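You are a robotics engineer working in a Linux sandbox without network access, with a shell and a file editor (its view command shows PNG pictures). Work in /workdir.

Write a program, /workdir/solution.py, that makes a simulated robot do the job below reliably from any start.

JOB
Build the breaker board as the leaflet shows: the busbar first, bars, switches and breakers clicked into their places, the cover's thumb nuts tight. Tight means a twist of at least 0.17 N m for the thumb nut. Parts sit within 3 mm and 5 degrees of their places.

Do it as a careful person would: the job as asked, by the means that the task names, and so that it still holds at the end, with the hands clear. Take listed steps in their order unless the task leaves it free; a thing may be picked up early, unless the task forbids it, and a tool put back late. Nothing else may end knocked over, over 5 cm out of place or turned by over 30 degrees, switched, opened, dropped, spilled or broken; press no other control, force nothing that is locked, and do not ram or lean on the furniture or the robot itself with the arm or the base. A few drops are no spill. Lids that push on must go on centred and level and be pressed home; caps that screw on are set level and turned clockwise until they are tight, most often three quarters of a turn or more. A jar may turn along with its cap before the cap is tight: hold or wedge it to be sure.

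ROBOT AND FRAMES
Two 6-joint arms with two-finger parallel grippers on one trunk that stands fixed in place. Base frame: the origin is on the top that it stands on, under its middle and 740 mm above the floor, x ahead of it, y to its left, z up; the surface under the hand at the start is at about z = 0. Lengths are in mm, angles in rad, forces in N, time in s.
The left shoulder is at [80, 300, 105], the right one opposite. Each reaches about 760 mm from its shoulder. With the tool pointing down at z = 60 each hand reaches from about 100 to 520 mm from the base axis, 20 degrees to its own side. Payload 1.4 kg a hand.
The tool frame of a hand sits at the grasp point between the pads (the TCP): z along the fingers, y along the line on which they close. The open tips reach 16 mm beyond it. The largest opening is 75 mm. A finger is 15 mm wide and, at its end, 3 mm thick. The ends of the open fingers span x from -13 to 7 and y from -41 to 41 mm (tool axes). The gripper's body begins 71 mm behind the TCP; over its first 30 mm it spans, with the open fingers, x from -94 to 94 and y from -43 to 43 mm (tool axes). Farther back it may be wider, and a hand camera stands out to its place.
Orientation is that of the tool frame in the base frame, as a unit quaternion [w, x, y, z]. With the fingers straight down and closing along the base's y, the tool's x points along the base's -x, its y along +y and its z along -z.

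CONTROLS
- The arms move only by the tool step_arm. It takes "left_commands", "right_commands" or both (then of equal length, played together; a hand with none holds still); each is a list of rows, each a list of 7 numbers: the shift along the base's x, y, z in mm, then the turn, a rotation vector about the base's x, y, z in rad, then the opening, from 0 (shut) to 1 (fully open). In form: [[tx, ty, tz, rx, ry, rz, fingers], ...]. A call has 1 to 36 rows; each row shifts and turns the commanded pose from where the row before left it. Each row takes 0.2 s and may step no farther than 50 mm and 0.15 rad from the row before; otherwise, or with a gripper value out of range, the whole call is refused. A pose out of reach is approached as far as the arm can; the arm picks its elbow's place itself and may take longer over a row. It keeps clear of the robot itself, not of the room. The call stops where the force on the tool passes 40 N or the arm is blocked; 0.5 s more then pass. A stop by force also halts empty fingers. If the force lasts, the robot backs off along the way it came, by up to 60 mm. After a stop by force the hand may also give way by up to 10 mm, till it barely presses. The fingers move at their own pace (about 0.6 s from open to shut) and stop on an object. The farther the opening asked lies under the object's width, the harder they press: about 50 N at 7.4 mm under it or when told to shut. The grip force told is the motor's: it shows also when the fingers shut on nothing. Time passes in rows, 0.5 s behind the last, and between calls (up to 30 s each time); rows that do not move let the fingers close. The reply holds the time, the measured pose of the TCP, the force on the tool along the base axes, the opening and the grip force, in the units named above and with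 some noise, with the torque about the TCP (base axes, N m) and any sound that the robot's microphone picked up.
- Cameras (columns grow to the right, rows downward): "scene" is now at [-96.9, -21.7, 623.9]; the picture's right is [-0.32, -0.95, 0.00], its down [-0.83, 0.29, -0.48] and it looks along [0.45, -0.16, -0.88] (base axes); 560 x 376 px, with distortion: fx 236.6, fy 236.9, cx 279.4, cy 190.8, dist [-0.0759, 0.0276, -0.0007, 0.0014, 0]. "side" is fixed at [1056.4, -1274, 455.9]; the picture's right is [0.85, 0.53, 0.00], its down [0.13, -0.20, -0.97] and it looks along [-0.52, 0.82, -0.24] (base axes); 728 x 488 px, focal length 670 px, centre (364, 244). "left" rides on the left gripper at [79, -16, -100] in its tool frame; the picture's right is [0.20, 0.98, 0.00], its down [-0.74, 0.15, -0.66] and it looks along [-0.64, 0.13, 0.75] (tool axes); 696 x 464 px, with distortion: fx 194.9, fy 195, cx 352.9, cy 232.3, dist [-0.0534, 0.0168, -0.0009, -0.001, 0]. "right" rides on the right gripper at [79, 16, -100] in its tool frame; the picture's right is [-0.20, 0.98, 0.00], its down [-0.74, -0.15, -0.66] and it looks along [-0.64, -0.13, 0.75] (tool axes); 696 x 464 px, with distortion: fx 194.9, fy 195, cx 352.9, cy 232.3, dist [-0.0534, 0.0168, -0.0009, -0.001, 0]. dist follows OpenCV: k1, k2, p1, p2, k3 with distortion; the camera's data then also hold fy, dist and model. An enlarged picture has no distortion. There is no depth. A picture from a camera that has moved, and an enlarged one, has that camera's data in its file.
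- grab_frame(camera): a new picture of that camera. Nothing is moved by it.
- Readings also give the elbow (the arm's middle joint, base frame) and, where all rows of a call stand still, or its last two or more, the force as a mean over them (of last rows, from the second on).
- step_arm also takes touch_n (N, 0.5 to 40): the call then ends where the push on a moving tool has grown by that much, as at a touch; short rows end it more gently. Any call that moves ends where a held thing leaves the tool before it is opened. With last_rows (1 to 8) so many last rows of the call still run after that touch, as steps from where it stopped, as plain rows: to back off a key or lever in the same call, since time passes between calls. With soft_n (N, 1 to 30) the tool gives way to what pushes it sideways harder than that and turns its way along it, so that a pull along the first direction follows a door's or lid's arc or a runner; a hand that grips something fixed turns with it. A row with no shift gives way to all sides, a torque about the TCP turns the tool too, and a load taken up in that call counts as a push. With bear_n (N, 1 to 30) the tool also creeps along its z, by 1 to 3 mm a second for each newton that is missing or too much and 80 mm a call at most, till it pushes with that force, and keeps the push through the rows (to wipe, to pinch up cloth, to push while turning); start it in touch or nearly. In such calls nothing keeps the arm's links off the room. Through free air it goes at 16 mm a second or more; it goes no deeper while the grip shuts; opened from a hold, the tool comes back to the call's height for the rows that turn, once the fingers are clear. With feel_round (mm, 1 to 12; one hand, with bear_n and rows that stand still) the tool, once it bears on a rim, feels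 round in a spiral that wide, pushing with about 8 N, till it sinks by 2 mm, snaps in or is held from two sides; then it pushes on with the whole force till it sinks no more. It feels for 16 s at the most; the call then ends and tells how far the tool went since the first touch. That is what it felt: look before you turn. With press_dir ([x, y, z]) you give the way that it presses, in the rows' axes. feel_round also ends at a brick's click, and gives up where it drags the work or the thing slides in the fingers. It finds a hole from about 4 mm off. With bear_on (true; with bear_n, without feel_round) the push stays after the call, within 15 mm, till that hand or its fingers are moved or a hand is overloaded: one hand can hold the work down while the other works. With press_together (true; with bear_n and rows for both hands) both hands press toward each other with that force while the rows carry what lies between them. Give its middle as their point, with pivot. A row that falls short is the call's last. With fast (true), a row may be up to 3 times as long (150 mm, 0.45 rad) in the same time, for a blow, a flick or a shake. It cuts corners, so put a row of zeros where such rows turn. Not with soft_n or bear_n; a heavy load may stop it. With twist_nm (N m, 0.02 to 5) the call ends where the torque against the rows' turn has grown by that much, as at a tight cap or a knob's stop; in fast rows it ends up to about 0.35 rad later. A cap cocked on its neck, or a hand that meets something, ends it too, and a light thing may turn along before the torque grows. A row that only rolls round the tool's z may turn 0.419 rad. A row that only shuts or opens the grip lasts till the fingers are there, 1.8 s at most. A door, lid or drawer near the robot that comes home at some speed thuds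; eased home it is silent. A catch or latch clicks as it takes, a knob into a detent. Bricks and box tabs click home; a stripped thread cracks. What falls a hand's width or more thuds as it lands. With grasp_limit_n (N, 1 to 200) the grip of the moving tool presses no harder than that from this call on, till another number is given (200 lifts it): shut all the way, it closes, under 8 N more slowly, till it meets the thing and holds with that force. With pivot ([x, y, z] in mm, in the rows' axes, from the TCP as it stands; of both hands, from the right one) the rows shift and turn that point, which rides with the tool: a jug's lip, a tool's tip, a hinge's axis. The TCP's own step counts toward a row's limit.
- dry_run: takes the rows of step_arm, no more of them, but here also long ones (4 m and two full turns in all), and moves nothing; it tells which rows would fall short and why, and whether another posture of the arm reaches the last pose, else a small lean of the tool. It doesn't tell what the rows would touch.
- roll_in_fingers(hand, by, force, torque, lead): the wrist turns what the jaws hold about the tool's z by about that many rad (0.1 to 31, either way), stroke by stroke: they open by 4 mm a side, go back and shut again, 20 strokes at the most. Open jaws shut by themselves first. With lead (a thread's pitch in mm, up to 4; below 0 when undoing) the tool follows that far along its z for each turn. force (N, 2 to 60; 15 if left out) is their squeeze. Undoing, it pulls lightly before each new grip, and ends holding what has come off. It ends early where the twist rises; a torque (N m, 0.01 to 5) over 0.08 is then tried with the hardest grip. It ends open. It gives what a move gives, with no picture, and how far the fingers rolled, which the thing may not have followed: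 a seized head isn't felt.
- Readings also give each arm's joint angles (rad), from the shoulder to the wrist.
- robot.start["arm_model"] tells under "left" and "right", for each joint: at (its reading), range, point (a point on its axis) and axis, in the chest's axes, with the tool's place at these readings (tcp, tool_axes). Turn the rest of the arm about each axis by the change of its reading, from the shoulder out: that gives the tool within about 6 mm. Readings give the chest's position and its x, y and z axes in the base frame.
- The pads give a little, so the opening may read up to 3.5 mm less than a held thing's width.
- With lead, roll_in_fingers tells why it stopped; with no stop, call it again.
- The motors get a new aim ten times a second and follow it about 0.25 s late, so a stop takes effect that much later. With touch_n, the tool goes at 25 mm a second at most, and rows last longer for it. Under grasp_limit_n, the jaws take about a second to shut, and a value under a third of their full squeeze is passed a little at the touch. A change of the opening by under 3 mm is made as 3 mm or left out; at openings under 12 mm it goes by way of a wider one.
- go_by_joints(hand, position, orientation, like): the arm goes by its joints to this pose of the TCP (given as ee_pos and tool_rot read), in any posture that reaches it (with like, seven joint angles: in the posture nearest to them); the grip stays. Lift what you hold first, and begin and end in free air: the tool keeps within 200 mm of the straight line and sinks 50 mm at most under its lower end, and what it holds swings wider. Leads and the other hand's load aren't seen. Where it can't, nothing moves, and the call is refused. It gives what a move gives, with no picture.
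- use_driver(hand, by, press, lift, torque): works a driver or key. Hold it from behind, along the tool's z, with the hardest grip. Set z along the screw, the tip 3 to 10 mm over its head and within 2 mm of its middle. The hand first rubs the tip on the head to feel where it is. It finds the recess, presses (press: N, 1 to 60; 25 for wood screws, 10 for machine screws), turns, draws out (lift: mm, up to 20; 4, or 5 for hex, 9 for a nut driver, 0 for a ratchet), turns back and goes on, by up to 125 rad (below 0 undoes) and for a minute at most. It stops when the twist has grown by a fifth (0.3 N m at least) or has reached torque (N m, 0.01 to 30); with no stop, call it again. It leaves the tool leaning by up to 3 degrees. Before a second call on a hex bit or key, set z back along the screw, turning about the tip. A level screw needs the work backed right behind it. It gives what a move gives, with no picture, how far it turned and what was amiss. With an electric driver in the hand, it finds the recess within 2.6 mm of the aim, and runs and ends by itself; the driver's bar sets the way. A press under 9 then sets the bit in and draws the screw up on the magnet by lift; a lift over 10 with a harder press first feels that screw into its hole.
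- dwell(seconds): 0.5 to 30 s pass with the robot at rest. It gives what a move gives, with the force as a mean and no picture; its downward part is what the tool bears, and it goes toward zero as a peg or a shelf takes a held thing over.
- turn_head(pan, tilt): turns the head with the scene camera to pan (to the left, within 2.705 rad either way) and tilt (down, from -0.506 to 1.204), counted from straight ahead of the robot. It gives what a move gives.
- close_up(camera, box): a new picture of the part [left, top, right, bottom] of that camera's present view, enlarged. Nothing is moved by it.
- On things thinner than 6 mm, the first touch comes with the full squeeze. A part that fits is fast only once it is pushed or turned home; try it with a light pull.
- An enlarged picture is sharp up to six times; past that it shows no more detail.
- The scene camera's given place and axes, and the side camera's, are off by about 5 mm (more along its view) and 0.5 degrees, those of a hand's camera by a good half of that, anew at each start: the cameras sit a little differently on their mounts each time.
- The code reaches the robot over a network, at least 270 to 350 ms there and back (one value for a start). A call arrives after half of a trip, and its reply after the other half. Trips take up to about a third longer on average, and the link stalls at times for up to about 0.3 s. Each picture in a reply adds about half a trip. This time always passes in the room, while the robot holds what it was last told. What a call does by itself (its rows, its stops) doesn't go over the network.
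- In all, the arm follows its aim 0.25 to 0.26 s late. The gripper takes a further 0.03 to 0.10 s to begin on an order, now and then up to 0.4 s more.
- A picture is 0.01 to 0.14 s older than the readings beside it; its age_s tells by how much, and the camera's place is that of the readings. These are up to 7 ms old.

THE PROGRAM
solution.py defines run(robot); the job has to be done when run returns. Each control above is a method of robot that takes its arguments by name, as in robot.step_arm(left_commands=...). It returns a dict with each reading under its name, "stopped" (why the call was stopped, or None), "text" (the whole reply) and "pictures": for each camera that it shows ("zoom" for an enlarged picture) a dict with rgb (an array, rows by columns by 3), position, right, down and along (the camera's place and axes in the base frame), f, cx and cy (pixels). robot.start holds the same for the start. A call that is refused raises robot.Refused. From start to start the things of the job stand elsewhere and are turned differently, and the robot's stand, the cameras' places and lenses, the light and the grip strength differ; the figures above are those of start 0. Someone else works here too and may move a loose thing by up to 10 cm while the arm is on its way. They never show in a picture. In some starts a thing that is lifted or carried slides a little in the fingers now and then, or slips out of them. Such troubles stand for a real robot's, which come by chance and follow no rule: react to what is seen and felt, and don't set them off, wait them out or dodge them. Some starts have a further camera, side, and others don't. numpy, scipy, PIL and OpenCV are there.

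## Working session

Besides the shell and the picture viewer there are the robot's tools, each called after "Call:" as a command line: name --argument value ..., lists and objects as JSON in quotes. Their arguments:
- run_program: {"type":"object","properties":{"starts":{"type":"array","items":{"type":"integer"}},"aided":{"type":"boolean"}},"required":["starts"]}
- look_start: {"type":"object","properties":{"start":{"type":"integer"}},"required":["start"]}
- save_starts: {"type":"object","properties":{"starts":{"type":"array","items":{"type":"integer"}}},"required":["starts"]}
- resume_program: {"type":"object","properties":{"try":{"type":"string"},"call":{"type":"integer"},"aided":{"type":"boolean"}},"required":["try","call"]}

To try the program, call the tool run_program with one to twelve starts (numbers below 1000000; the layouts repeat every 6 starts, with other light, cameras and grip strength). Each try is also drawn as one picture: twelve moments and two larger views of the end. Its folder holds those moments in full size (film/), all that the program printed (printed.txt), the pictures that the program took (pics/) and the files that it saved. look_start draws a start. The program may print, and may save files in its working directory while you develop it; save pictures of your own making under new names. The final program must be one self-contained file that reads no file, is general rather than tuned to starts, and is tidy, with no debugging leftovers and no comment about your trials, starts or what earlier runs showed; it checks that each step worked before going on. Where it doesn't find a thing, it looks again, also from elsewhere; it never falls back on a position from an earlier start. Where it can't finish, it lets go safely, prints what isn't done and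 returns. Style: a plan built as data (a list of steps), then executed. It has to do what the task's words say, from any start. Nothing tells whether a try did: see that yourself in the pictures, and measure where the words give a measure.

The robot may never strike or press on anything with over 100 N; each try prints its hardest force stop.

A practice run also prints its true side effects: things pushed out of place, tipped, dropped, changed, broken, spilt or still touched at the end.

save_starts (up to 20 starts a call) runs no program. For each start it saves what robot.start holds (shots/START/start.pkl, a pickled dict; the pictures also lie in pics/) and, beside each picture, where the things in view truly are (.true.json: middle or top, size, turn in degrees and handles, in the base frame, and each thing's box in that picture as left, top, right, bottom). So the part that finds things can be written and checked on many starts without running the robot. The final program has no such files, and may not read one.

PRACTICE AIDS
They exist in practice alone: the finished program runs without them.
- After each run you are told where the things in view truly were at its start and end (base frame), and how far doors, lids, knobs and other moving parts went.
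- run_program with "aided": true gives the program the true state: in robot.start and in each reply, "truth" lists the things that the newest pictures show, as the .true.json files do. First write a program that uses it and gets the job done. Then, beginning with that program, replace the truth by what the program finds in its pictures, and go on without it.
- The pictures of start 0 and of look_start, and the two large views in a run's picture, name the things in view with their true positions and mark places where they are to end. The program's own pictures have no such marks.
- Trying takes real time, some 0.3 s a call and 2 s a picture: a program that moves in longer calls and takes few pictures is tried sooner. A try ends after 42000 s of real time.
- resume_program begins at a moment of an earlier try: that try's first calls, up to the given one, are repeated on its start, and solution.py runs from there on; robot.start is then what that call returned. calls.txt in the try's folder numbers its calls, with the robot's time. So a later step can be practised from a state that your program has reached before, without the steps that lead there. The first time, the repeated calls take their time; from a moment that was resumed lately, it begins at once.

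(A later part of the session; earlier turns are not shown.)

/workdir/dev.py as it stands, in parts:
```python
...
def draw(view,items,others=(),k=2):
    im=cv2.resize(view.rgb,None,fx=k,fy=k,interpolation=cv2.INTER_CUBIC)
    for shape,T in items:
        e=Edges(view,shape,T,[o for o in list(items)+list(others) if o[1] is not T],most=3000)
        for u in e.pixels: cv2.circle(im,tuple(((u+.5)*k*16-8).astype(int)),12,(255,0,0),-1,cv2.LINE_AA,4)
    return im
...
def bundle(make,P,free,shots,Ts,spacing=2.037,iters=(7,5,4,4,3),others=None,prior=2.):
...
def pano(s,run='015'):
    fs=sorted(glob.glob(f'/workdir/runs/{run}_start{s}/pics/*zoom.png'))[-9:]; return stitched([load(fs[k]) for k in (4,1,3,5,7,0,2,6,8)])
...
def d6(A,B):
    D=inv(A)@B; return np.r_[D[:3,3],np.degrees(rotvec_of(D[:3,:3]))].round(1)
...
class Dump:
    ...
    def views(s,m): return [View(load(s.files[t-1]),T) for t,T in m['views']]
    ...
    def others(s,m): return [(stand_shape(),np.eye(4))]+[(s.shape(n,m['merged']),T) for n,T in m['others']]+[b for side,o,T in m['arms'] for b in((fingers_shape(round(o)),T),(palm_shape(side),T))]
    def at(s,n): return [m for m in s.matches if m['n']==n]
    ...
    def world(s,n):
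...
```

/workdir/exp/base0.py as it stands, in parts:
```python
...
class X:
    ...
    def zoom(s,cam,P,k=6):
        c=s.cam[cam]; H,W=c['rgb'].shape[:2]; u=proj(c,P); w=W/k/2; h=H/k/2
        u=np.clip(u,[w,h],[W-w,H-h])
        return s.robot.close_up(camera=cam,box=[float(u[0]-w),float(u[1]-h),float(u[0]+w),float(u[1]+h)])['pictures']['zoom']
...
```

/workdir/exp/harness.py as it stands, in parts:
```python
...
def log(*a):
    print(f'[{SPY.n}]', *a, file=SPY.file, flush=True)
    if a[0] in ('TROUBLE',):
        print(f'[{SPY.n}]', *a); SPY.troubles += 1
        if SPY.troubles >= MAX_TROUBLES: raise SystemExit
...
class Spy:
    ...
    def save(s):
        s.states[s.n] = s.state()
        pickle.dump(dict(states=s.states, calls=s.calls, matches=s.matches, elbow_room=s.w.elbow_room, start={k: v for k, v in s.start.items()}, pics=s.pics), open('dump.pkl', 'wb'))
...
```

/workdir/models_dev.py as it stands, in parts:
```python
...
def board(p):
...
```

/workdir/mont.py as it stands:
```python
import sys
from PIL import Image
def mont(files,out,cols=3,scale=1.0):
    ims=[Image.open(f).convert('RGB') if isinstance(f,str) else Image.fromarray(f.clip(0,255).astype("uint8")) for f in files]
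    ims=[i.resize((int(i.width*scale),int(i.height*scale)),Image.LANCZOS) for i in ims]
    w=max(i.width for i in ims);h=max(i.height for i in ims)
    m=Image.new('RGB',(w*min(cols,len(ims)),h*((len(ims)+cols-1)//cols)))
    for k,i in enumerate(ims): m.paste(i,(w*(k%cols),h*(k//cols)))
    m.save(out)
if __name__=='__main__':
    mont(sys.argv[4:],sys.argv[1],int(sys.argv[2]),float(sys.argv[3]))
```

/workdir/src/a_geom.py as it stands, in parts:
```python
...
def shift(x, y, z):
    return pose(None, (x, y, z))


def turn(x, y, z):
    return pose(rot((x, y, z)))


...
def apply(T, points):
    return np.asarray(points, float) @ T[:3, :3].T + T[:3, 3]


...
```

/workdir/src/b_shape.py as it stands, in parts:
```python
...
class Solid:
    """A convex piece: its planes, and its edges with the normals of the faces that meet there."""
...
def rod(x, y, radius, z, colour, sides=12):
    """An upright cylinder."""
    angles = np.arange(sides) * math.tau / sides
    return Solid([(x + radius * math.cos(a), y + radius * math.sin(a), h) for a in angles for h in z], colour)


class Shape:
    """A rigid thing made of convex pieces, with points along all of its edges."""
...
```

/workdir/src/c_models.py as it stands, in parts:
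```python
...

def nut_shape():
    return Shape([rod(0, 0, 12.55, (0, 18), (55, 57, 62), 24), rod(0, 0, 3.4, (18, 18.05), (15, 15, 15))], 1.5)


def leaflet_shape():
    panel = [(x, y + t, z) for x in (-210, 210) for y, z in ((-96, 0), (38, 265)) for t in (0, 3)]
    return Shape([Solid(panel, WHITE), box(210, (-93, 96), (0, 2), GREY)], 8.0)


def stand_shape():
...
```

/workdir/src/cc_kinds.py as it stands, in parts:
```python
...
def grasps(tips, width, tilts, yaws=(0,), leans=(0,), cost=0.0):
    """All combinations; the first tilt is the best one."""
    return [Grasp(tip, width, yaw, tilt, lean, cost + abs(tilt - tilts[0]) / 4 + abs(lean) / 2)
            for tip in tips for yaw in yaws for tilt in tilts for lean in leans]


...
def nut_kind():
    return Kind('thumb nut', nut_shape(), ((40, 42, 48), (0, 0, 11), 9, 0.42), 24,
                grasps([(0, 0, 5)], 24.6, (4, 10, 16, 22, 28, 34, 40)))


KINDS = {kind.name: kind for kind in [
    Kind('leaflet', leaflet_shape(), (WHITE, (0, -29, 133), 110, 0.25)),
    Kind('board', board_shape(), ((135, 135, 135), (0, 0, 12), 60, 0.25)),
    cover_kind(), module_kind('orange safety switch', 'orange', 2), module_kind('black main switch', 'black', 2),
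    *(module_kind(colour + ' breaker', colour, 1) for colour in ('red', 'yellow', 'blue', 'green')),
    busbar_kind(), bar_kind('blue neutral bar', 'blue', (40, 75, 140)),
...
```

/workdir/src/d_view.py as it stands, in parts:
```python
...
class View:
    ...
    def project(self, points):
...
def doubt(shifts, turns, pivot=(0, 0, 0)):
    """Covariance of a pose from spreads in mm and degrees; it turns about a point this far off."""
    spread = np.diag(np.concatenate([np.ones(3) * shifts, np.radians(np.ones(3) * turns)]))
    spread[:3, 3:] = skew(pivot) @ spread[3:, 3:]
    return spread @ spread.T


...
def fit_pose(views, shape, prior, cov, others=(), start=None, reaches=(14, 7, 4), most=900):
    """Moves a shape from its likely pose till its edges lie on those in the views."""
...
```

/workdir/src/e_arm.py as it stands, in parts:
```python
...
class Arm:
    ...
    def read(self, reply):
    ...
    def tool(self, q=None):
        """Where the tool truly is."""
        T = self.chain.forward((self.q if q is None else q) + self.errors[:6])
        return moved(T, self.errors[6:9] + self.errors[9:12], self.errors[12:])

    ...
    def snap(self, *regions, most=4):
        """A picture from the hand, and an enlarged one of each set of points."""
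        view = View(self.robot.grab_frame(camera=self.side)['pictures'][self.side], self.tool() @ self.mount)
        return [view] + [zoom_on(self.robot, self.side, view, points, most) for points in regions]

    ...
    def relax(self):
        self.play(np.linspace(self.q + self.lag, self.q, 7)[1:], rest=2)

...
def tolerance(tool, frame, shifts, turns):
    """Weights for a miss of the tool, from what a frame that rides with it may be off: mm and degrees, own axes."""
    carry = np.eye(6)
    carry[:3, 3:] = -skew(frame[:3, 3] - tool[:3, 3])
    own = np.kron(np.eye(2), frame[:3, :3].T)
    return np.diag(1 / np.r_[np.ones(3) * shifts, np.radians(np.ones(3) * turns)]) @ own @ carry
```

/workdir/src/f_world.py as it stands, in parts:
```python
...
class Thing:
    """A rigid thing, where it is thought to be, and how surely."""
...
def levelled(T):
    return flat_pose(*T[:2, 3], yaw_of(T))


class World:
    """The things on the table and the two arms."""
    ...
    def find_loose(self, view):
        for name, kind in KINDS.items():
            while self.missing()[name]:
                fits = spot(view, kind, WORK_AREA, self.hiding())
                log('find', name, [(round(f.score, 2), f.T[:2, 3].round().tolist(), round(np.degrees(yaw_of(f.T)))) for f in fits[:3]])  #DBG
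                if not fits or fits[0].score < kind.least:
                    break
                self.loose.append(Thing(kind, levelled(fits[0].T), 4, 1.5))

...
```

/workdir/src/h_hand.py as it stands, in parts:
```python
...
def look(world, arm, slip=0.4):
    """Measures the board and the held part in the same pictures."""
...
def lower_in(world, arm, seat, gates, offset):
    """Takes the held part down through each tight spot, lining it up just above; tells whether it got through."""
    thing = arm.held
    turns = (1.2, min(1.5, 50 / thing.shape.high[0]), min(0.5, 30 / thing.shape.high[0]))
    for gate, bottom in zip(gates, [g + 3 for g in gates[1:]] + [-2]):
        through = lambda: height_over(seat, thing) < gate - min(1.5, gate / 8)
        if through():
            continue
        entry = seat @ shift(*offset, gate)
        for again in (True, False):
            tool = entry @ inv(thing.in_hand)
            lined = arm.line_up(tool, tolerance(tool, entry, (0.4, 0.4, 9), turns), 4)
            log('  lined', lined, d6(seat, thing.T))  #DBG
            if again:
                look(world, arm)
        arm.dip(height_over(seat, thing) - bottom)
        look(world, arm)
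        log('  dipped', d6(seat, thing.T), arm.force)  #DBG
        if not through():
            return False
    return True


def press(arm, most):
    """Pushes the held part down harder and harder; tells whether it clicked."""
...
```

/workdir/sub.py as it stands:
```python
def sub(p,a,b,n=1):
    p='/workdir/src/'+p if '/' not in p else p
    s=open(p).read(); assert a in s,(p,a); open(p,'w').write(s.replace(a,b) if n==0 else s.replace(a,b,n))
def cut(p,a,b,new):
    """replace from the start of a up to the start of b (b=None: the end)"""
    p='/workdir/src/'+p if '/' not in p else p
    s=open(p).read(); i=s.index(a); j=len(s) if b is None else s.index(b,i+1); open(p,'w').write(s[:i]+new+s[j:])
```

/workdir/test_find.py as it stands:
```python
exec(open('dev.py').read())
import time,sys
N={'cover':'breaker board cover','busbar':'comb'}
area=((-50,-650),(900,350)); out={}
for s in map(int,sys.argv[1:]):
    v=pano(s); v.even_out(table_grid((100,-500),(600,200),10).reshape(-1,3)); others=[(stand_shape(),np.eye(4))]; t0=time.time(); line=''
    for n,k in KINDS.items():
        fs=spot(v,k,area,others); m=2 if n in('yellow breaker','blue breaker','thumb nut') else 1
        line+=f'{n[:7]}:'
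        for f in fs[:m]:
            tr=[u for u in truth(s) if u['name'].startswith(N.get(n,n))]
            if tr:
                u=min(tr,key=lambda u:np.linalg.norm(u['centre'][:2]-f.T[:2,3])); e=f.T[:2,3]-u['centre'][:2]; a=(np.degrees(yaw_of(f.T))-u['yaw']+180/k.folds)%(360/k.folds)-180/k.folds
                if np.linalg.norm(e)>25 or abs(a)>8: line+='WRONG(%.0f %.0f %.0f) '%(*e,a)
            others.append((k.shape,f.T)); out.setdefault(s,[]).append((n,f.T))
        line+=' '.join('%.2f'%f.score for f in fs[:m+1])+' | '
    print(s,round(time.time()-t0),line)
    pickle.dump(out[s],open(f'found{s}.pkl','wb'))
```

View /workdir/pics/t.png

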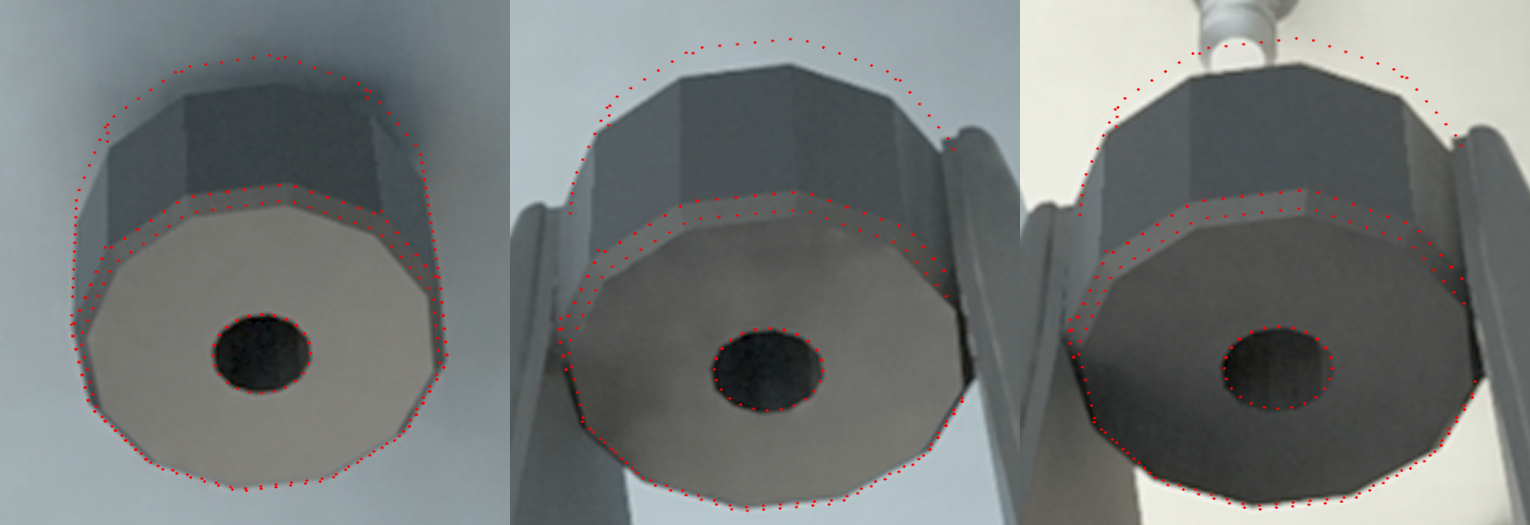

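```bash
cd /workdir && cat > t.py <<'E'
exec(open('/workdir/dev.py').read())
D=Dump('022')
ang=np.arange(12)*math.tau/12
def make(P):
    ring=lambda r,z:[(r*math.cos(a),r*math.sin(a),z) for a in ang]
    return [Solid(ring(12.5,P['b'])+ring(12.5,P['t']),(55,57,62)),Solid(ring(12.5,P['t'])+ring(P['rt'],P['h']),(75,75,78)),rod(0,0,P['hole'],(P['h'],P['h']+.05),(15,15,15))]
P=dict(b=5,t=17,rt=11.5,h=18,hole=3.2)
shots=[];Ts=[];oth=[];T0s=[]
for n in (984,987,992,995,998,1001):
    m=[m for m in D.at(n) if m['name']=='thumb nut'][0]
    vs=D.views(m); T0=m['prior']; tool=[T for s,o,T in m['arms'] if s=='right'][0]
    if n>=992: T0=tool@D.states[990]['things'][D.states[990]['arms'][0]['heldi']]['in_hand']
    sh=Shape(make(P),1.0)
    fs=[fit_pose(vs,sh,T0@turn(0,0,a),doubt(4,3),D.others(m),reaches=(7,4,3,3)) for a in np.radians((0,7.5,15,22.5))]
    f=max(fs,key=lambda f:f.score); print(n,[round(f.score,2) for f in fs],d6(T0,f.T))
    shots.append(vs[1:]);Ts.append(f.T);oth.append(D.others(m));T0s.append(T0)
P,Ts=bundle(make,P,['b','t','hole'],shots,Ts,1.037,iters=(4,3,3,3),others=oth)
for T0,T in zip(T0s,Ts): print(d6(T0,T))
ims=[]
for i in (1,2,3):
    v=shots[i][0]; c=v.project(apply(Ts[i],(0,0,9))).astype(int)
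    v.rgb=(255*(v.rgb/255)**.55).astype(np.uint8)
    im=draw(v,[(Shape(make(P),1.0),Ts[i])],oth[i],3); ims.append(im[3*(c[1]-90):3*(c[1]+85),3*(c[0]-85):3*(c[0]+85)])
# low view of the second nut
m=D.at(987)[0]; v=D.views(m)[0]
for f in sorted(glob.glob('/workdir/runs/015_start12/pics/*zoom.png'))[:0]: pass
mont(ims,'/workdir/pics/t.png',3)
E
python3 t.py; ls start0/pics; python3 - <<'E'
from PIL import Image
import glob
exec(open('/workdir/dev.py').read())
v=pano(12)
for c in ((300,-280,9),(367,-284,9)):
    u=v.project(np.array(c,float)); print(u)
u=v.project(np.array((333,-282,9.))).astype(int)
im=v.rgb[u[1]-60:u[1]+60,u[0]-100:u[0]+100].clip(0,255).astype(np.uint8)
Image.fromarray((255*(cv2.resize(im,None,fx=5,fy=5,interpolation=cv2.INTER_CUBIC)/255)**.6).astype(np.uint8)).save('/workdir/pics/t2.png')
E
```

```text
984 [0.68, 0.72, 0.71, 0.63] [-2.  -2.4 -1.1  0.6  5.5  9.7]
987 [0.74, 0.76, 0.76, 0.72] [-0.9  1.1  2.2 -0.6 -0.4 10.3]
992 [0.69, 0.7, 0.7, 0.67] [-0.7  0.4  1.7 -0.1 -0.5  9.6]
995 [0.67, 0.68, 0.68, 0.66] [-0.6  0.2  1.5 -0.3 -0.5  9.1]
998 [0.67, 0.68, 0.68, 0.64] [-0.7  0.3  1.5 -0.2 -0.4  9.3]
1001 [0.67, 0.69, 0.68, 0.66] [-0.6  0.3  1.5 -0.1 -0.5  9.5]
b=4.41(0.15) t=16.75(0.11) hole=3.32(0.04)
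scores [0.67 0.77 0.69 0.67 0.68 0.68]
[-1.9 -2.4 -1.   0.8  5.9 10.3]
[-0.4  1.   2.  -0.9 -1.  10.4]
[ 0.1  0.1  1.  -0.5 -0.8 10.1]
[ 0.3  0.1  0.7 -0.5 -0.8  9. ]
[ 0.3  0.   0.8 -0.6 -0.7 10.5]
[ 0.4  0.1  0.7 -0.5 -0.8  9. ]
000_left.json
000_left.png
000_right.json
000_right.png
000_scene.json
000_scene.png
000_side.json
000_side.png
[917.08 473.27]
[899.35 430.03]
```

View /workdir/pics/t.png

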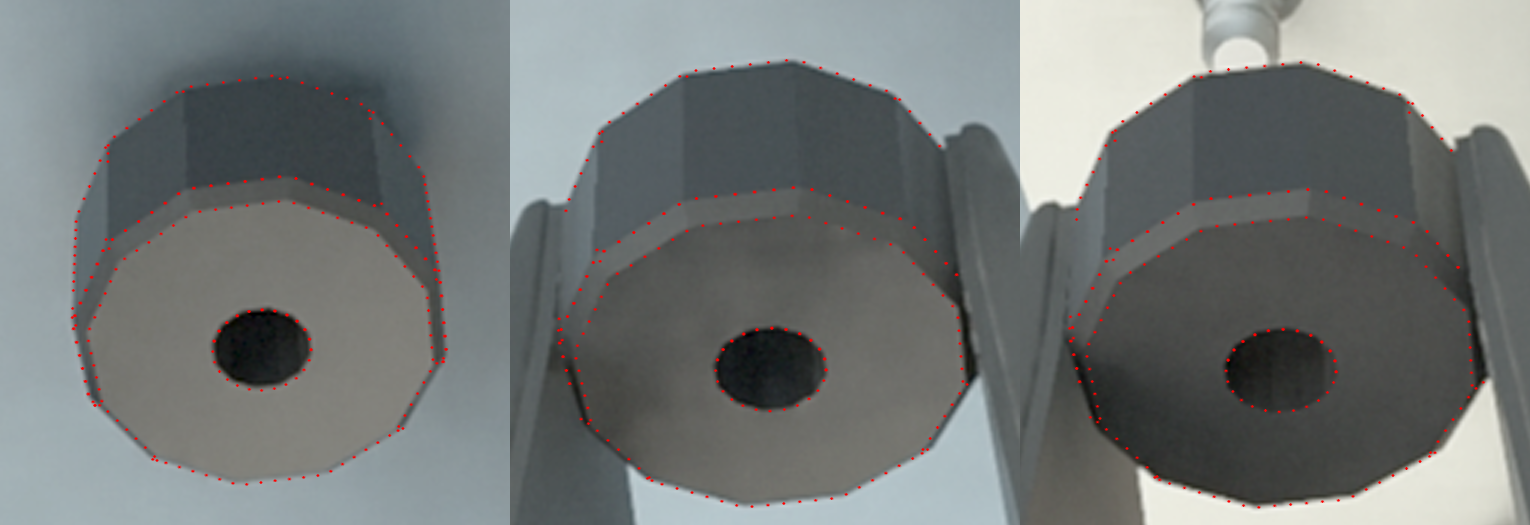

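```bash
cd /workdir && python3 - <<'E'
from sub import *
cut('c_models.py','def nut_shape','def leaflet_shape','''def nut_shape():
    """A twelve-sided knob on a collar, with two of its flats across y."""
    angles = (np.arange(12) + 0.5) * math.tau / 12
    ring = lambda radius, z: [(radius * math.cos(a), radius * math.sin(a), z) for a in angles]
    return Shape([Solid(ring(12.5, 4.4) + ring(12.5, 16.8), (55, 57, 62)), rod(0, 0, 8, (0, 4.4), (55, 57, 62)),
                  Solid(ring(12.5, 16.8) + ring(11.5, 18), (70, 70, 74)), rod(0, 0, 3.3, (18, 18.05), (15, 15, 15))], 1.2)


''')
sub('cc_kinds.py',"9, 0.42), 24,\n                grasps([(0, 0, 5)], 24.6,","9, 0.42), 12,\n                grasps([(0, 0, 5)], 24.2,")
sub('f_world.py',"self.loose.append(Thing(kind, levelled(fits[0].T), 4, 1.5))","self.loose.append(Thing(kind, levelled(fits[0].T), 4, 1.5 if kind.folds < 3 else 12))")
sub('h_hand.py',"zip(gates, [g + 3 for g in gates[1:]] + [-2])","zip(gates, [min(a - 3, b + 3) for a, b in zip(gates, gates[1:])] + [-2])")
sub('h_hand.py',"tolerance(tool, entry, (0.4, 0.4, 9), turns), 4)","tolerance(tool, entry, (0.4, 0.4, 9), turns), 4 if gate == gates[0] else 2.5)")
E
cat > exp/nut0.py <<'E'
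PLAN = PLAN[11:]
def screw(world, arm, seat, attempt):
    for f in (4, 8):
        arm.press(f); look(world, arm); log('  pressed', f, d6(seat, arm.held.T), arm.force)
    arm.relax()
    raise SystemExit
PLAN = [s._replace(fasten=screw) if 'nut' in s.part else s for s in PLAN]
_survey = World.survey
def survey(w):
    keep = w.wanted.copy(); w.wanted = collections.Counter({'busbar':1,'blue neutral bar':1,'green earth bar':1,'black main switch':1,'orange safety switch':1,'red breaker':1,'yellow breaker':2,'blue breaker':2,'green breaker':1}) + keep
    _survey(w); w.wanted = keep
World.survey = survey
E
./mk exp/nut0.py && python3 test_find.py 2>&1 | grep -i -E "nut|start" | head -30
```

```text
(no output)
```

```bash
cd /workdir && cat test_find.py; timeout 500 python3 test_find.py 2>&1 | tail -30
```

```text
exec(open('dev.py').read())
import time,sys
N={'cover':'breaker board cover','busbar':'comb'}
area=((-50,-650),(900,350)); out={}
for s in map(int,sys.argv[1:]):
    v=pano(s); v.even_out(table_grid((100,-500),(600,200),10).reshape(-1,3)); others=[(stand_shape(),np.eye(4))]; t0=time.time(); line=''
    for n,k in KINDS.items():
        fs=spot(v,k,area,others); m=2 if n in('yellow breaker','blue breaker','thumb nut') else 1
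        line+=f'{n[:7]}:'
        for f in fs[:m]:
            tr=[u for u in truth(s) if u['name'].startswith(N.get(n,n))]
            if tr:
                u=min(tr,key=lambda u:np.linalg.norm(u['centre'][:2]-f.T[:2,3])); e=f.T[:2,3]-u['centre'][:2]; a=(np.degrees(yaw_of(f.T))-u['yaw']+180/k.folds)%(360/k.folds)-180/k.folds
                if np.linalg.norm(e)>25 or abs(a)>8: line+='WRONG(%.0f %.0f %.0f) '%(*e,a)
            others.append((k.shape,f.T)); out.setdefault(s,[]).append((n,f.T))
        line+=' '.join('%.2f'%f.score for f in fs[:m+1])+' | '
    print(s,round(time.time()-t0),line)
    pickle.dump(out[s],open(f'found{s}.pkl','wb'))
```

```bash
cd /workdir && timeout 550 python3 test_find.py 12 13 14 15 16 17 2>&1 | tail -30
```

```text
12 19 leaflet:0.56 | board:0.56 0.14 | cover:0.75 0.47 | orange :0.78 0.39 | black m:0.77 0.31 | red bre:0.72 0.10 | yellow :0.73 0.66 | blue br:0.72 0.70 | green b:0.72 0.04 | busbar:0.37 | blue ne:0.33 0.00 | green e:0.23 0.00 | thumb n:WRONG(-12 4 -15) 0.83 0.82 0.41 | 
13 18 leaflet:0.63 0.13 | board:0.60 0.09 | cover:0.78 0.78 | orange :0.79 0.39 | black m:0.79 0.31 | red bre:0.63 0.10 | yellow :0.72 0.67 | blue br:0.75 0.72 | green b:0.67 0.04 | busbar:0.39 | blue ne:0.21 0.03 | green e:0.28 0.03 | thumb n:WRONG(3 2 10) WRONG(4 2 14) 0.83 0.83 0.22 | 
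14 19 leaflet:0.59 0.13 | board:0.62 0.14 | cover:0.81 0.50 | orange :0.78 0.40 | black m:0.78 0.32 | red bre:0.70 0.10 | yellow :0.73 0.61 | blue br:0.73 0.72 | green b:0.75 0.04 | busbar:0.41 | blue ne:0.16 0.01 | green e:0.41 0.00 | thumb n:WRONG(7 11 -11) WRONG(7 9 11) 0.84 0.83 0.34 | 
15 18 leaflet:0.48 | board:0.52 0.14 | cover:0.55 0.25 | orange :0.57 0.33 | black m:0.63 0.26 | red bre:0.59 0.10 | yellow :0.58 0.51 | blue br:0.65 0.55 | green b:0.65 0.02 | busbar:0.42 | blue ne:0.35 0.00 | green e:0.29 0.01 | thumb n:WRONG(-2 -2 -12) WRONG(-1 -2 -13) 0.81 0.80 0.35 | 
16 22 leaflet:0.50 0.34 | board:0.54 0.08 | cover:0.61 0.43 | orange :0.68 0.35 | black m:0.70 0.35 | red bre:0.63 0.11 | yellow :0.61 0.59 | blue br:0.70 0.64 | green b:0.67 0.06 | busbar:0.53 | blue ne:0.28 0.00 | green e:0.44 0.00 | thumb n:WRONG(-5 10 14) WRONG(-5 6 14) 0.78 0.72 0.32 | 
17 21 leaflet:0.51 0.23 | board:0.54 0.12 | cover:0.75 0.15 | orange :0.75 0.38 | black m:0.73 0.30 | red bre:0.59 0.09 | yellow :0.71 0.60 | blue br:0.70 0.68 | green b:0.71 0.04 | busbar:0.35 | blue ne:0.27 0.00 | green e:0.37 0.00 | thumb n:WRONG(-4 -9 15) WRONG(-4 -9 -14) 0.82 0.82 0.36 | 
```

Call:
run_program --starts '[24]' --aided true

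```text
start 24: the program ran to its end; ended at 90 s after 43 calls; force stops 0; side effects: none; picture: runs/023_start24/film.png
truly, at the start (base frame, mm): comb busbar middle [437.0, -408.0, 10.0], turned -21.0 degrees; breaker board cover middle [661.0, -305.0, 41.0], turned -43.0 degrees; blue neutral bar middle [491.0, -336.0, 10.0], turned -57.0 degrees; green earth bar middle [594.0, -419.0, 10.0], turned -34.0 degrees; black main switch middle [326.0, 147.0, 37.0], turned -11.0 degrees; orange safety switch middle [213.0, -238.0, 37.0], turned -66.0 degrees; red breaker middle [219.0, -54.0, 37.0], turned -54.0 degrees; yellow breaker middle [360.0, 1.0, 37.0], turned -58.0 degrees; yellow breaker middle [123.0, 44.0, 37.0], turned -71.0 degrees; blue breaker middle [126.0, -107.0, 37.0], turned -72.0 degrees; blue breaker middle [220.0, 194.0, 37.0], turned -43.0 degrees; green breaker middle [335.0, 50.0, 37.0], turned -49.0 degrees; thumb nut middle [300.0, -280.0, 9.0], turned -62.0 degrees; thumb nut middle [367.0, -284.0, 9.0], turned -48.0 degrees; torch middle [297.0, 410.0, 22.0], turned -25.0 degrees; leaflet middle [639.0, 34.0, 133.0], turned -44.0 degrees
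truly, at the end (base frame, mm): comb busbar middle [437.0, -408.0, 10.0], turned -21.0 degrees; breaker board cover middle [661.0, -305.0, 41.0], turned -43.0 degrees; blue neutral bar middle [491.0, -336.0, 10.0], turned -57.0 degrees; green earth bar middle [594.0, -419.0, 10.0], turned -34.0 degrees; black main switch middle [326.0, 147.0, 37.0], turned -11.0 degrees; orange safety switch middle [213.0, -238.0, 37.0], turned -66.0 degrees; red breaker middle [219.0, -54.0, 37.0], turned -54.0 degrees; yellow breaker middle [360.0, 1.0, 37.0], turned -58.0 degrees; yellow breaker middle [123.0, 44.0, 37.0], turned -71.0 degrees; blue breaker middle [126.0, -107.0, 37.0], turned -72.0 degrees; blue breaker middle [220.0, 194.0, 37.0], turned -43.0 degrees; green breaker middle [335.0, 50.0, 37.0], turned -49.0 degrees; thumb nut middle [300.0, -280.0, 9.0], turned -62.0 degrees; thumb nut middle [367.0, -284.0, 9.0], turned -48.0 degrees; torch middle [297.0, 410.0, 22.0], turned -25.0 degrees; leaflet middle [639.0, 34.0, 133.0], turned -44.0 degrees
[18] TROUBLE the cover cannot be grasped
[32] TROUBLE the cover cannot be grasped
[43] TROUBLE the cover cannot be grasped
calls 43 pics 35 sim 84s real 132s cpu 65s built 0
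```

```bash
cd /workdir && sed -i 's/PLAN = PLAN\[11:\]/PLAN = PLAN[12:]/; s/{.busbar.:1,/{"cover":1,"busbar":1,/' exp/nut0.py && ./mk exp/nut0.py
```

```text
(no output)
```

Call:
run_program --starts '[24]' --aided true

```text
start 24: the program ran to its end; ended at 136 s after 89 calls; force stops 0; side effects: sb nut0 is still touched; picture: runs/024_start24/film.png
truly, at the start (base frame, mm): comb busbar middle [437.0, -408.0, 10.0], turned -21.0 degrees; breaker board cover middle [661.0, -305.0, 41.0], turned -43.0 degrees; blue neutral bar middle [491.0, -336.0, 10.0], turned -57.0 degrees; green earth bar middle [594.0, -419.0, 10.0], turned -34.0 degrees; black main switch middle [326.0, 147.0, 37.0], turned -11.0 degrees; orange safety switch middle [213.0, -238.0, 37.0], turned -66.0 degrees; red breaker middle [219.0, -54.0, 37.0], turned -54.0 degrees; yellow breaker middle [360.0, 1.0, 37.0], turned -58.0 degrees; yellow breaker middle [123.0, 44.0, 37.0], turned -71.0 degrees; blue breaker middle [126.0, -107.0, 37.0], turned -72.0 degrees; blue breaker middle [220.0, 194.0, 37.0], turned -43.0 degrees; green breaker middle [335.0, 50.0, 37.0], turned -49.0 degrees; thumb nut middle [300.0, -280.0, 9.0], turned -62.0 degrees; thumb nut middle [367.0, -284.0, 9.0], turned -48.0 degrees; torch middle [297.0, 410.0, 22.0], turned -25.0 degrees; leaflet middle [639.0, 34.0, 133.0], turned -44.0 degrees
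truly, at the end (base frame, mm): comb busbar middle [437.0, -408.0, 10.0], turned -21.0 degrees; breaker board cover middle [661.0, -305.0, 41.0], turned -43.0 degrees; blue neutral bar middle [491.0, -336.0, 10.0], turned -57.0 degrees; green earth bar middle [594.0, -419.0, 10.0], turned -34.0 degrees; black main switch middle [326.0, 147.0, 37.0], turned -11.0 degrees; orange safety switch middle [213.0, -238.0, 37.0], turned -66.0 degrees; red breaker middle [219.0, -54.0, 37.0], turned -54.0 degrees; yellow breaker middle [360.0, 1.0, 37.0], turned -58.0 degrees; yellow breaker middle [123.0, 44.0, 37.0], turned -71.0 degrees; blue breaker middle [126.0, -107.0, 37.0], turned -72.0 degrees; blue breaker middle [220.0, 194.0, 37.0], turned -43.0 degrees; green breaker middle [335.0, 50.0, 37.0], turned -49.0 degrees; thumb nut middle [294.0, -127.0, 90.0], turned -120.0 degrees; thumb nut middle [367.0, -284.0, 9.0], turned -48.0 degrees; torch middle [297.0, 410.0, 22.0], turned -25.0 degrees; leaflet middle [639.0, 34.0, 133.0], turned -44.0 degrees
calls 89 pics 51 sim 136s real 181s cpu 33s built 0
```

```bash
cd /workdir && grep -v -E "truth (comb|breaker|blue|green|black|orange|red|yellow|torch|leaflet)" runs/024_start24/log.txt | tail -60
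```

```text
[32]    match thumb nut [(0.68, 329)] [-0.3 -0.1 -0.6  0.   0.   0.2]
[33]       truth thumb nut [294.0, -125.0, 106.0] -120.0 {'tilt': 0, 'foot_top_z': [97.0, 115.0]}
[35]    match board [(0.62, 1339)] [ 1.3  0.1 -0.1  0.2  0.2 -0.4]
[35]    match thumb nut [(0.67, 328)] [ 0.   0.1 -0.   0.1 -0.  -0.3]
[36]       truth thumb nut [294.0, -126.0, 100.0] -121.0 {'tilt': 1, 'foot_top_z': [90.0, 109.0]}
[36]   lined True [-0.   0.4 13.2  0.8 -0.2 -0.2]
[37]       truth thumb nut [293.0, -126.0, 100.0] -120.0 {'tilt': 1, 'foot_top_z': [90.0, 109.0]}
[38]    match board [(0.62, 1299)] [ 0.2  0.2  0.3  0.1  0.1 -0.2]
[38]    match thumb nut [(0.68, 326)] [ 0.  -0.  -0.   0.1  0.   0.1]
[38]   lined True [-0.1  0.  13.   0.7 -0.2  0. ]
[39]       truth thumb nut [293.0, -126.0, 97.0] -120.0 {'tilt': 1, 'foot_top_z': [88.0, 107.0]}
[41]    match board [(0.62, 1295)] [-0.3 -0.2 -1.2 -0.2  0.   0.2]
[41]    match thumb nut [(0.68, 325)] [ 0.   0.   0.  -0.  -0.1 -0.1]
[41]   dipped [ 0.1 -0.2 10.6 -0.5  0.   0. ] [-1.4 -1.6 10.5]
[42]       truth thumb nut [293.0, -126.0, 99.0] -120.0 {'tilt': 2, 'foot_top_z': [89.0, 108.0]}
[44]    match board [(0.65, 1242)] [-0.3 -0.2  0.5 -0.1 -0.1  0.1]
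[44]    match thumb nut [(0.67, 326)] [-0.  -0.  -0.  -0.1  0.   0.1]
[45]       truth thumb nut [294.0, -125.0, 102.0] -120.0 {'tilt': 1, 'foot_top_z': [92.0, 111.0]}
[48]   lined True [ 0.1 -0.1 13.9  0.8 -0.2 -0.2]
[50]    match board [(0.62, 1310)] [ 0.4  0.2  0.5  0.2 -0.  -0.1]
[50]    match thumb nut [(0.68, 326)] [ 0.   0.   0.   0.1 -0.1  0. ]
[51]       truth thumb nut [293.0, -126.0, 101.0] -120.0 {'tilt': 1, 'foot_top_z': [91.0, 110.0]}
[51]   lined True [-0.  -0.1 14.   0.8 -0.2  0.2]
[54]    match board [(0.62, 1287)] [-0.9  0.1 -1.  -0.2  0.   0.2]
[54]    match thumb nut [(0.67, 328)] [ 0.  -0.  -0.  -0.1 -0.   0.1]
[54]   dipped [-0.4 -0.2 10.6 -0.9  0.1  0.2] [-1.5 -1.8  9.7]
[57]    match board [(0.63, 1293)] [ 0.3  0.1  0.7 -0.  -0.1  0.1]
[57]    match thumb nut [(0.66, 328)] [-0.  -0.   0.  -0.   0.   0.1]
[58]       truth thumb nut [294.0, -125.0, 101.0] -120.0 {'tilt': 1, 'foot_top_z': [92.0, 110.0]}
[58]   lined True [ 0.2  1.3 15.   1.2 -0.3 -0.1]
[60]    match board [(0.61, 1318)] [ 0.4  0.1  0.6  0.2 -0.1 -0.1]
[60]    match thumb nut [(0.68, 327)] [ 0.   0.   0.   0.1 -0.1 -0. ]
[60]   lined True [-0.   1.4 14.6  1.1 -0.3 -0.1]
[61]       truth thumb nut [294.0, -125.0, 97.0] -121.0 {'tilt': 1, 'foot_top_z': [88.0, 107.0]}
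[63]    match board [(0.64, 1254)] [-0.3 -0.4 -1.3 -0.2  0.1  0. ]
[63]    match thumb nut [(0.68, 327)] [-0.  0.  0.  0.  0. -0.]
[63]   dipped [-0.2  1.2 10.7 -0.5  0.1 -0.1] [-1.4 -1.8 10.3]
[64]       truth thumb nut [293.0, -125.0, 98.0] -121.0 {'tilt': 2, 'foot_top_z': [89.0, 108.0]}
[65]       truth thumb nut [293.0, -125.0, 99.0] -121.0 {'tilt': 2, 'foot_top_z': [89.0, 108.0]}
[66]    match board [(0.64, 1239)] [-0.4 -0.2  0.5 -0.   0.   0. ]
[66]    match thumb nut [(0.68, 328)] [ 0.  -0.  -0.  -0.1 -0.   0.1]
[67]       truth thumb nut [293.0, -126.0, 101.0] -121.0 {'tilt': 1, 'foot_top_z': [91.0, 110.0]}
[68]       truth thumb nut [292.0, -126.0, 101.0] -120.0 {'tilt': 1, 'foot_top_z': [91.0, 110.0]}
[69]   lined True [-0.1 -0.8 14.   0.7 -0.3 -0.1]
[71]    match board [(0.61, 1313)] [ 0.7 -0.2  0.2  0.  -0.1 -0.1]
[71]    match thumb nut [(0.68, 327)] [-0.   0.   0.   0.1 -0.  -0.2]
[72]       truth thumb nut [293.0, -127.0, 100.0] -120.0 {'tilt': 1, 'foot_top_z': [91.0, 110.0]}
[75]       truth thumb nut [293.0, -127.0, 101.0] -120.0 {'tilt': 1, 'foot_top_z': [91.0, 110.0]}
[77]       truth thumb nut [294.0, -127.0, 101.0] -120.0 {'tilt': 1, 'foot_top_z': [91.0, 110.0]}
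[79]   lined True [ 0.  -0.5 14.3  0.8 -0.5  0.1]
[80]       truth thumb nut [294.0, -127.0, 90.0] -120.0 {'tilt': 0, 'foot_top_z': [81.0, 99.0]}
[82]    match board [(0.64, 1239)] [-1.7  0.1 -0.6 -0.1  0.3  0.1]
[82]    match thumb nut [(0.68, 330)] [ 0.   0.1 -0.1  0.8 -0.3  0. ]
[82]   dipped [ 1.4 -0.7  3.7 -0.7 -0.6 -0.1] [-3.5 -4.   4.3]
[85]    match board [(0.64, 1228)] [ 1.   0.2  0.8  0.1 -0.2  0. ]
[85]    match thumb nut [(0.69, 330)] [ 0.   0.1  0.   0.5 -0.1  0.1]
[85]   pressed 4 [ 1.5 -0.6  3.6 -0.3 -0.8  0.1] [-0.8 -2.1  2.9]
[88]    match board [(0.64, 1228)] [ 0.5 -0.  -0.1  0.  -0.1  0. ]
[88]    match thumb nut [(0.69, 329)] [-0.   0.1  0.   0.3 -0.  -0.2]
[88]   pressed 8 [ 1.5 -0.6  3.4  0.  -0.8 -0.1] [-0.6 -1.1  5.7]
```

```bash
cd /workdir && cat > exp/nut1.py <<'E'
PLAN = PLAN[12:]
RESUME=('024',41)
def raw(arm, name, **k):
    r = getattr(arm.robot, name)(**k); arm.read(r); arm.lag = np.zeros(6)
    log('  RAW', name, [l for l in r['text'].split('\n') if not l.startswith(('t:', 'left_', 'chest', 'head', 'left joints', 'truth'))])
    return r
def main(world):
    arm = world.arms[0]; seat = world.board.T @ shift(-102, -62, 76.2); nut = arm.held
    raw(arm, 'step_arm', right_commands=[[0,0,0,0,0,0,0]]*3, bear_n=8, feel_round=4, press_dir=[0,0,-1])
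    look(world, arm); log('  felt', d6(seat, nut.T), arm.force)
    arm.held = None
    for k in range(5):
        raw(arm, 'roll_in_fingers', hand='right', by=3.2, force=20, torque=0.3, lead=1.0)
        log('  tool', d6(seat, arm.tool()))
        arm.snap()
E
./mk exp/nut1.py
```

```text
(no output)
```

Call:
resume_program --try "024_start24" --call 41 --aided true

```text
start 24: the program ran to its end; ended at 236 s after 13 calls; force stops 0; side effects: none; picture: runs/025_start24/film.png
truly, at the start (base frame, mm): comb busbar middle [437.0, -408.0, 10.0], turned -21.0 degrees; breaker board cover middle [661.0, -305.0, 41.0], turned -43.0 degrees; blue neutral bar middle [491.0, -336.0, 10.0], turned -57.0 degrees; green earth bar middle [594.0, -419.0, 10.0], turned -34.0 degrees; black main switch middle [326.0, 147.0, 37.0], turned -11.0 degrees; orange safety switch middle [213.0, -238.0, 37.0], turned -66.0 degrees; red breaker middle [219.0, -54.0, 37.0], turned -54.0 degrees; yellow breaker middle [360.0, 1.0, 37.0], turned -58.0 degrees; yellow breaker middle [123.0, 44.0, 37.0], turned -71.0 degrees; blue breaker middle [126.0, -107.0, 37.0], turned -72.0 degrees; blue breaker middle [220.0, 194.0, 37.0], turned -43.0 degrees; green breaker middle [335.0, 50.0, 37.0], turned -49.0 degrees; thumb nut middle [300.0, -280.0, 9.0], turned -62.0 degrees; thumb nut middle [367.0, -284.0, 9.0], turned -48.0 degrees; torch middle [297.0, 410.0, 22.0], turned -25.0 degrees; leaflet middle [639.0, 34.0, 133.0], turned -44.0 degrees
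truly, at the end (base frame, mm): comb busbar middle [437.0, -408.0, 10.0], turned -21.0 degrees; breaker board cover middle [661.0, -305.0, 41.0], turned -43.0 degrees; blue neutral bar middle [491.0, -336.0, 10.0], turned -57.0 degrees; green earth bar middle [594.0, -419.0, 10.0], turned -34.0 degrees; black main switch middle [326.0, 147.0, 37.0], turned -11.0 degrees; orange safety switch middle [213.0, -238.0, 37.0], turned -66.0 degrees; red breaker middle [219.0, -54.0, 37.0], turned -54.0 degrees; yellow breaker middle [360.0, 1.0, 37.0], turned -58.0 degrees; yellow breaker middle [123.0, 44.0, 37.0], turned -71.0 degrees; blue breaker middle [126.0, -107.0, 37.0], turned -72.0 degrees; blue breaker middle [220.0, 194.0, 37.0], turned -43.0 degrees; green breaker middle [335.0, 50.0, 37.0], turned -49.0 degrees; thumb nut middle [184.0, -179.0, 13.0], turned 33.0 degrees; thumb nut middle [367.0, -284.0, 9.0], turned -48.0 degrees; torch middle [297.0, 410.0, 22.0], turned -25.0 degrees; leaflet middle [639.0, 34.0, 133.0], turned -44.0 degrees
calls 54 pics 7 sim 235s real 129s cpu 1s built 0
```

```bash
cd /workdir && grep -v -E "truth (comb|breaker|blue|green|black|orange|red|yellow|torch|leaflet)" runs/025_start24/log.txt | grep -v '   ! ' | tail -60
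```

```text
[42]       truth thumb nut [293.0, -125.0, 97.0] -121.0 {'tilt': 1, 'foot_top_z': [88.0, 107.0]}
[42]       truth thumb nut [367.0, -284.0, 9.0] -48.0 {'tilt': 0, 'foot_top_z': [0.0, 18.0]}
[42]   RAW step_arm ['right_ee_pos: [294.8, -127.6, 107.8]', 'right_tool_rot: [0.02, 0.4, 0.916, -0.019]', 'right_wrist_force: [0.5, -0.5, 8.9]', 'right_mean force: [0.3, -0.93, 8.97]', 'right_torque: [-0.05, -0.09, -0.02]', 'right_width: 23.4', 'right_finger_force: 50.5', 'right_joint angles: [0.517, 0.112, 0.0, 1.768, 1.269, 1.625, 1.34]', 'right_elbow: [102.9, -275.1, 367.2]', "right joints allow a turn about the tool's z of: [0.698, -3.665]", 'the right tool went since the first touch: [-0.5, 0.4, 0.0]']
[44]    match board [(0.62, 1304)] [-0.7 -0.4 -0.3 -0.1  0.   0.2]
[44]    match thumb nut [(0.68, 327)] [-0.  -0.   0.  -0.1 -0.1  0. ]
[44]   felt [-0.9  0.1 10.7  0.2 -0.1 -0.5] [ 0.3 -0.9  9. ]
[45]       truth thumb nut [184.0, -179.0, 13.0] 33.0 {'tilt': 90, 'foot_top_z': [-5.0, 30.0]}
[45]   RAW roll_in_fingers ['right_ee_pos: [295.6, -128.6, 102.3]', 'right_tool_rot: [-0.037, -0.549, 0.835, -0.031]', 'right_wrist_force: [0.9, -0.1, 0.9]', 'right_mean force: [0.63, 0.66, 1.62]', 'right_torque: [0.0, 0.07, 0.02]', 'right_width: 5.5', 'right_finger_force: 21.1', 'right_joint angles: [0.723, 0.298, 0.0, 1.59, 1.333, 1.621, -0.438]', 'right_elbow: [133.2, -235.0, 357.0]', 'fingers rolled: 0.0', 'strokes: 0', 'stopped: the grip shut on nothing']
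[45]   tool [ -1.8   1.2  26.3 149.2 -98.    6. ]
[47]   RAW roll_in_fingers ['right_ee_pos: [295.1, -132.8, 96.0]', 'right_tool_rot: [0.03, 0.738, -0.673, 0.037]', 'right_wrist_force: [0.3, 0.5, 0.2]', 'right_mean force: [0.23, 0.36, 0.2]', 'right_torque: [0.02, 0.0, -0.03]', 'right_width: 12.5', 'right_finger_force: 0.1', 'right_joint angles: [0.78, 0.213, 0.0, 1.724, 1.262, 1.648, -0.881]', 'right_elbow: [113.9, -246.1, 363.1]', 'fingers rolled: 2.426', 'strokes: 5', 'stopped: it turns too hard, or the strokes slip, at about 0.27 N m']
[47]   tool [  0.4  -1.9  20.1 169.8 -58.3   7.1]
[49]   RAW roll_in_fingers ['right_ee_pos: [293.5, -132.9, 93.8]', 'right_tool_rot: [0.03, 0.757, -0.652, 0.044]', 'right_wrist_force: [-0.8, -1.4, -1.2]', 'right_mean force: [-1.11, -1.06, -1.09]', 'right_torque: [0.01, 0.0, 0.04]', 'right_width: 12.9', 'right_finger_force: 0.2', 'right_joint angles: [0.796, 0.197, 0.0, 1.754, 1.243, 1.662, -0.92]', 'right_elbow: [110.0, -249.1, 364.0]', 'fingers rolled: 3.194', 'strokes: 3']
[49]   tool [  -0.9   -3.1   18.  -171.5   53.7   -8.2]
[51]   RAW roll_in_fingers ['right_ee_pos: [294.0, -132.4, 86.5]', 'right_tool_rot: [0.04, 0.848, -0.528, 0.036]', 'right_wrist_force: [-0.5, -1.2, -0.4]', 'right_mean force: [-0.95, -1.48, -0.92]', 'right_torque: [0.01, -0.03, 0.03]', 'right_width: 12.5', 'right_finger_force: 0.0', 'right_joint angles: [0.815, 0.169, 0.0, 1.817, 1.218, 1.656, -1.21]', 'right_elbow: [103.9, -253.1, 365.0]', 'fingers rolled: 3.124', 'strokes: 5', 'stopped: the twist at the wrist rose to the torque asked for']
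[51]   tool [ -1.4  -2.   10.7 176.6 -26.5   7.7]
[53]   RAW roll_in_fingers ['right_ee_pos: [295.6, -128.8, 82.2]', 'right_tool_rot: [0.049, 0.863, -0.501, 0.035]', 'right_wrist_force: [0.5, 0.1, -0.6]', 'right_mean force: [0.92, -0.13, -0.07]', 'right_torque: [-0.06, 0.01, 0.01]', 'right_width: 17.9', 'right_finger_force: 0.0', 'right_joint angles: [0.824, 0.192, 0.0, 1.81, 1.22, 1.662, -1.262]', 'right_elbow: [107.9, -248.2, 363.9]', 'fingers rolled: 3.194', 'strokes: 3']
[53]   tool [ -2.7   1.7   6.4 176.3 -20.8   8.4]
```

```bash
cd /workdir && cat > t.py <<'E'
exec(open('/workdir/dev.py').read())
D=Dump('024')
ims=[]
for n in sorted({m['n'] for m in D.matches if m['name']=='board'})[1:]:
    ms=D.at(n); mb=[m for m in ms if m['name']=='board'][0]; mn=[m for m in ms if m['name']!='board']
    if n not in (32,35,38,41,82,88): continue
    v=D.views(mb)[1]; B=mb['fit'][0]; c=v.project(apply(B,(-102,-62,86))).astype(int)
    v.rgb=(255*(v.rgb/255)**.7).astype(np.uint8)
    im=draw(v,[(KINDS['board'].shape,B)],D.others(mb),2); ims.append(im[max(0,2*(c[1]-110)):2*(c[1]+120),2*(c[0]-120):2*(c[0]+120)])
mont(ims,'/workdir/pics/t.png',3)
E
python3 t.py; grep -v truth runs/024_start24/log.txt | head -40 | tail -28
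```

```text
[16] find green breaker [(0.71, [343.0, 46.0], -50), (0.05, [540.0, -391.0], -125)]
[16] find busbar [(0.39, [444.0, -416.0], 158)]
[16] find blue neutral bar [(0.34, [499.0, -344.0], 123), (0.3, [825.0, -301.0], 137), (0.0, [835.0, -169.0], 33)]
[16] find green earth bar [(0.28, [603.0, -429.0], 145), (0.01, [819.0, 303.0], 20), (0.0, [750.0, -346.0], 44)]
[16] find thumb nut [(0.79, [305.0, -286.0], 14), (0.77, [373.0, -290.0], -2), (0.3, [709.0, 328.0], 16)]
[16] find thumb nut [(0.77, [373.0, -290.0], -2), (0.3, [709.0, 328.0], 16), (0.24, [149.0, 326.0], 16)]
[16]    travel right [ 414. -158.  126.] height 0 spare 1 margins [22 22]
[18]    match board [(0.58, 332)] [-6.1 -2.6 -1.6 -1.5  0.4 -1.3]
[18] STEP 0 thumb nut t=45
[18] MOVE thumb nut [ 305.1 -285.7] right cost 0.0 tip [0. 0. 5.] tilt 4 lean 0 w 24 direct
[18]    travel right [ 301. -287.   66.] height 0 spare 1 margins [22 22]
[21]    match thumb nut [(0.76, 476)] [-0.1  0.2  0.1 -0.  -0.6 -1.5]
[21]    match orange safety switch [(0.68, 297)] [-0.7  1.3  0.4 -0.3 -0.1 -0.8]
[21]    match thumb nut [(0.78, 242)] [-1.7 -0.6 -0.2  0.   0.1 -0.4]
[24]    match thumb nut [(0.71, 454)] [ 0.4  0.1 -0.6  0.  -0.1  0.9]
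[25]   at grasp [ 0.1  0.3  0.3 -0.2  0.1 -0.1] [-0.7  0.4  0.9]
[29]    match thumb nut [(0.63, 327)] [ 2.2  0.2 -1.1 -0.2 -0.6  0. ]
[29]   in hand [ 1.9 -0.2 -0.7 -0.5 -0.7 -0.2] 23.4
[29]    travel right [ 299. -130.  128.] height 145 spare 1 margins [22. 20.]
[32]    match board [(0.67, 1325)] [-0.3 -2.9  0.2 -0.3  0.2 -0. ]
[32]    match thumb nut [(0.68, 329)] [-0.3 -0.1 -0.6  0.   0.   0.2]
[35]    match board [(0.62, 1339)] [ 1.3  0.1 -0.1  0.2  0.2 -0.4]
[35]    match thumb nut [(0.67, 328)] [ 0.   0.1 -0.   0.1 -0.  -0.3]
[36]   lined True [-0.   0.4 13.2  0.8 -0.2 -0.2]
[38]    match board [(0.62, 1299)] [ 0.2  0.2  0.3  0.1  0.1 -0.2]
[38]    match thumb nut [(0.68, 326)] [ 0.  -0.  -0.   0.1  0.   0.1]
[38]   lined True [-0.1  0.  13.   0.7 -0.2  0. ]
[41]    match board [(0.62, 1295)] [-0.3 -0.2 -1.2 -0.2  0.   0.2]
```

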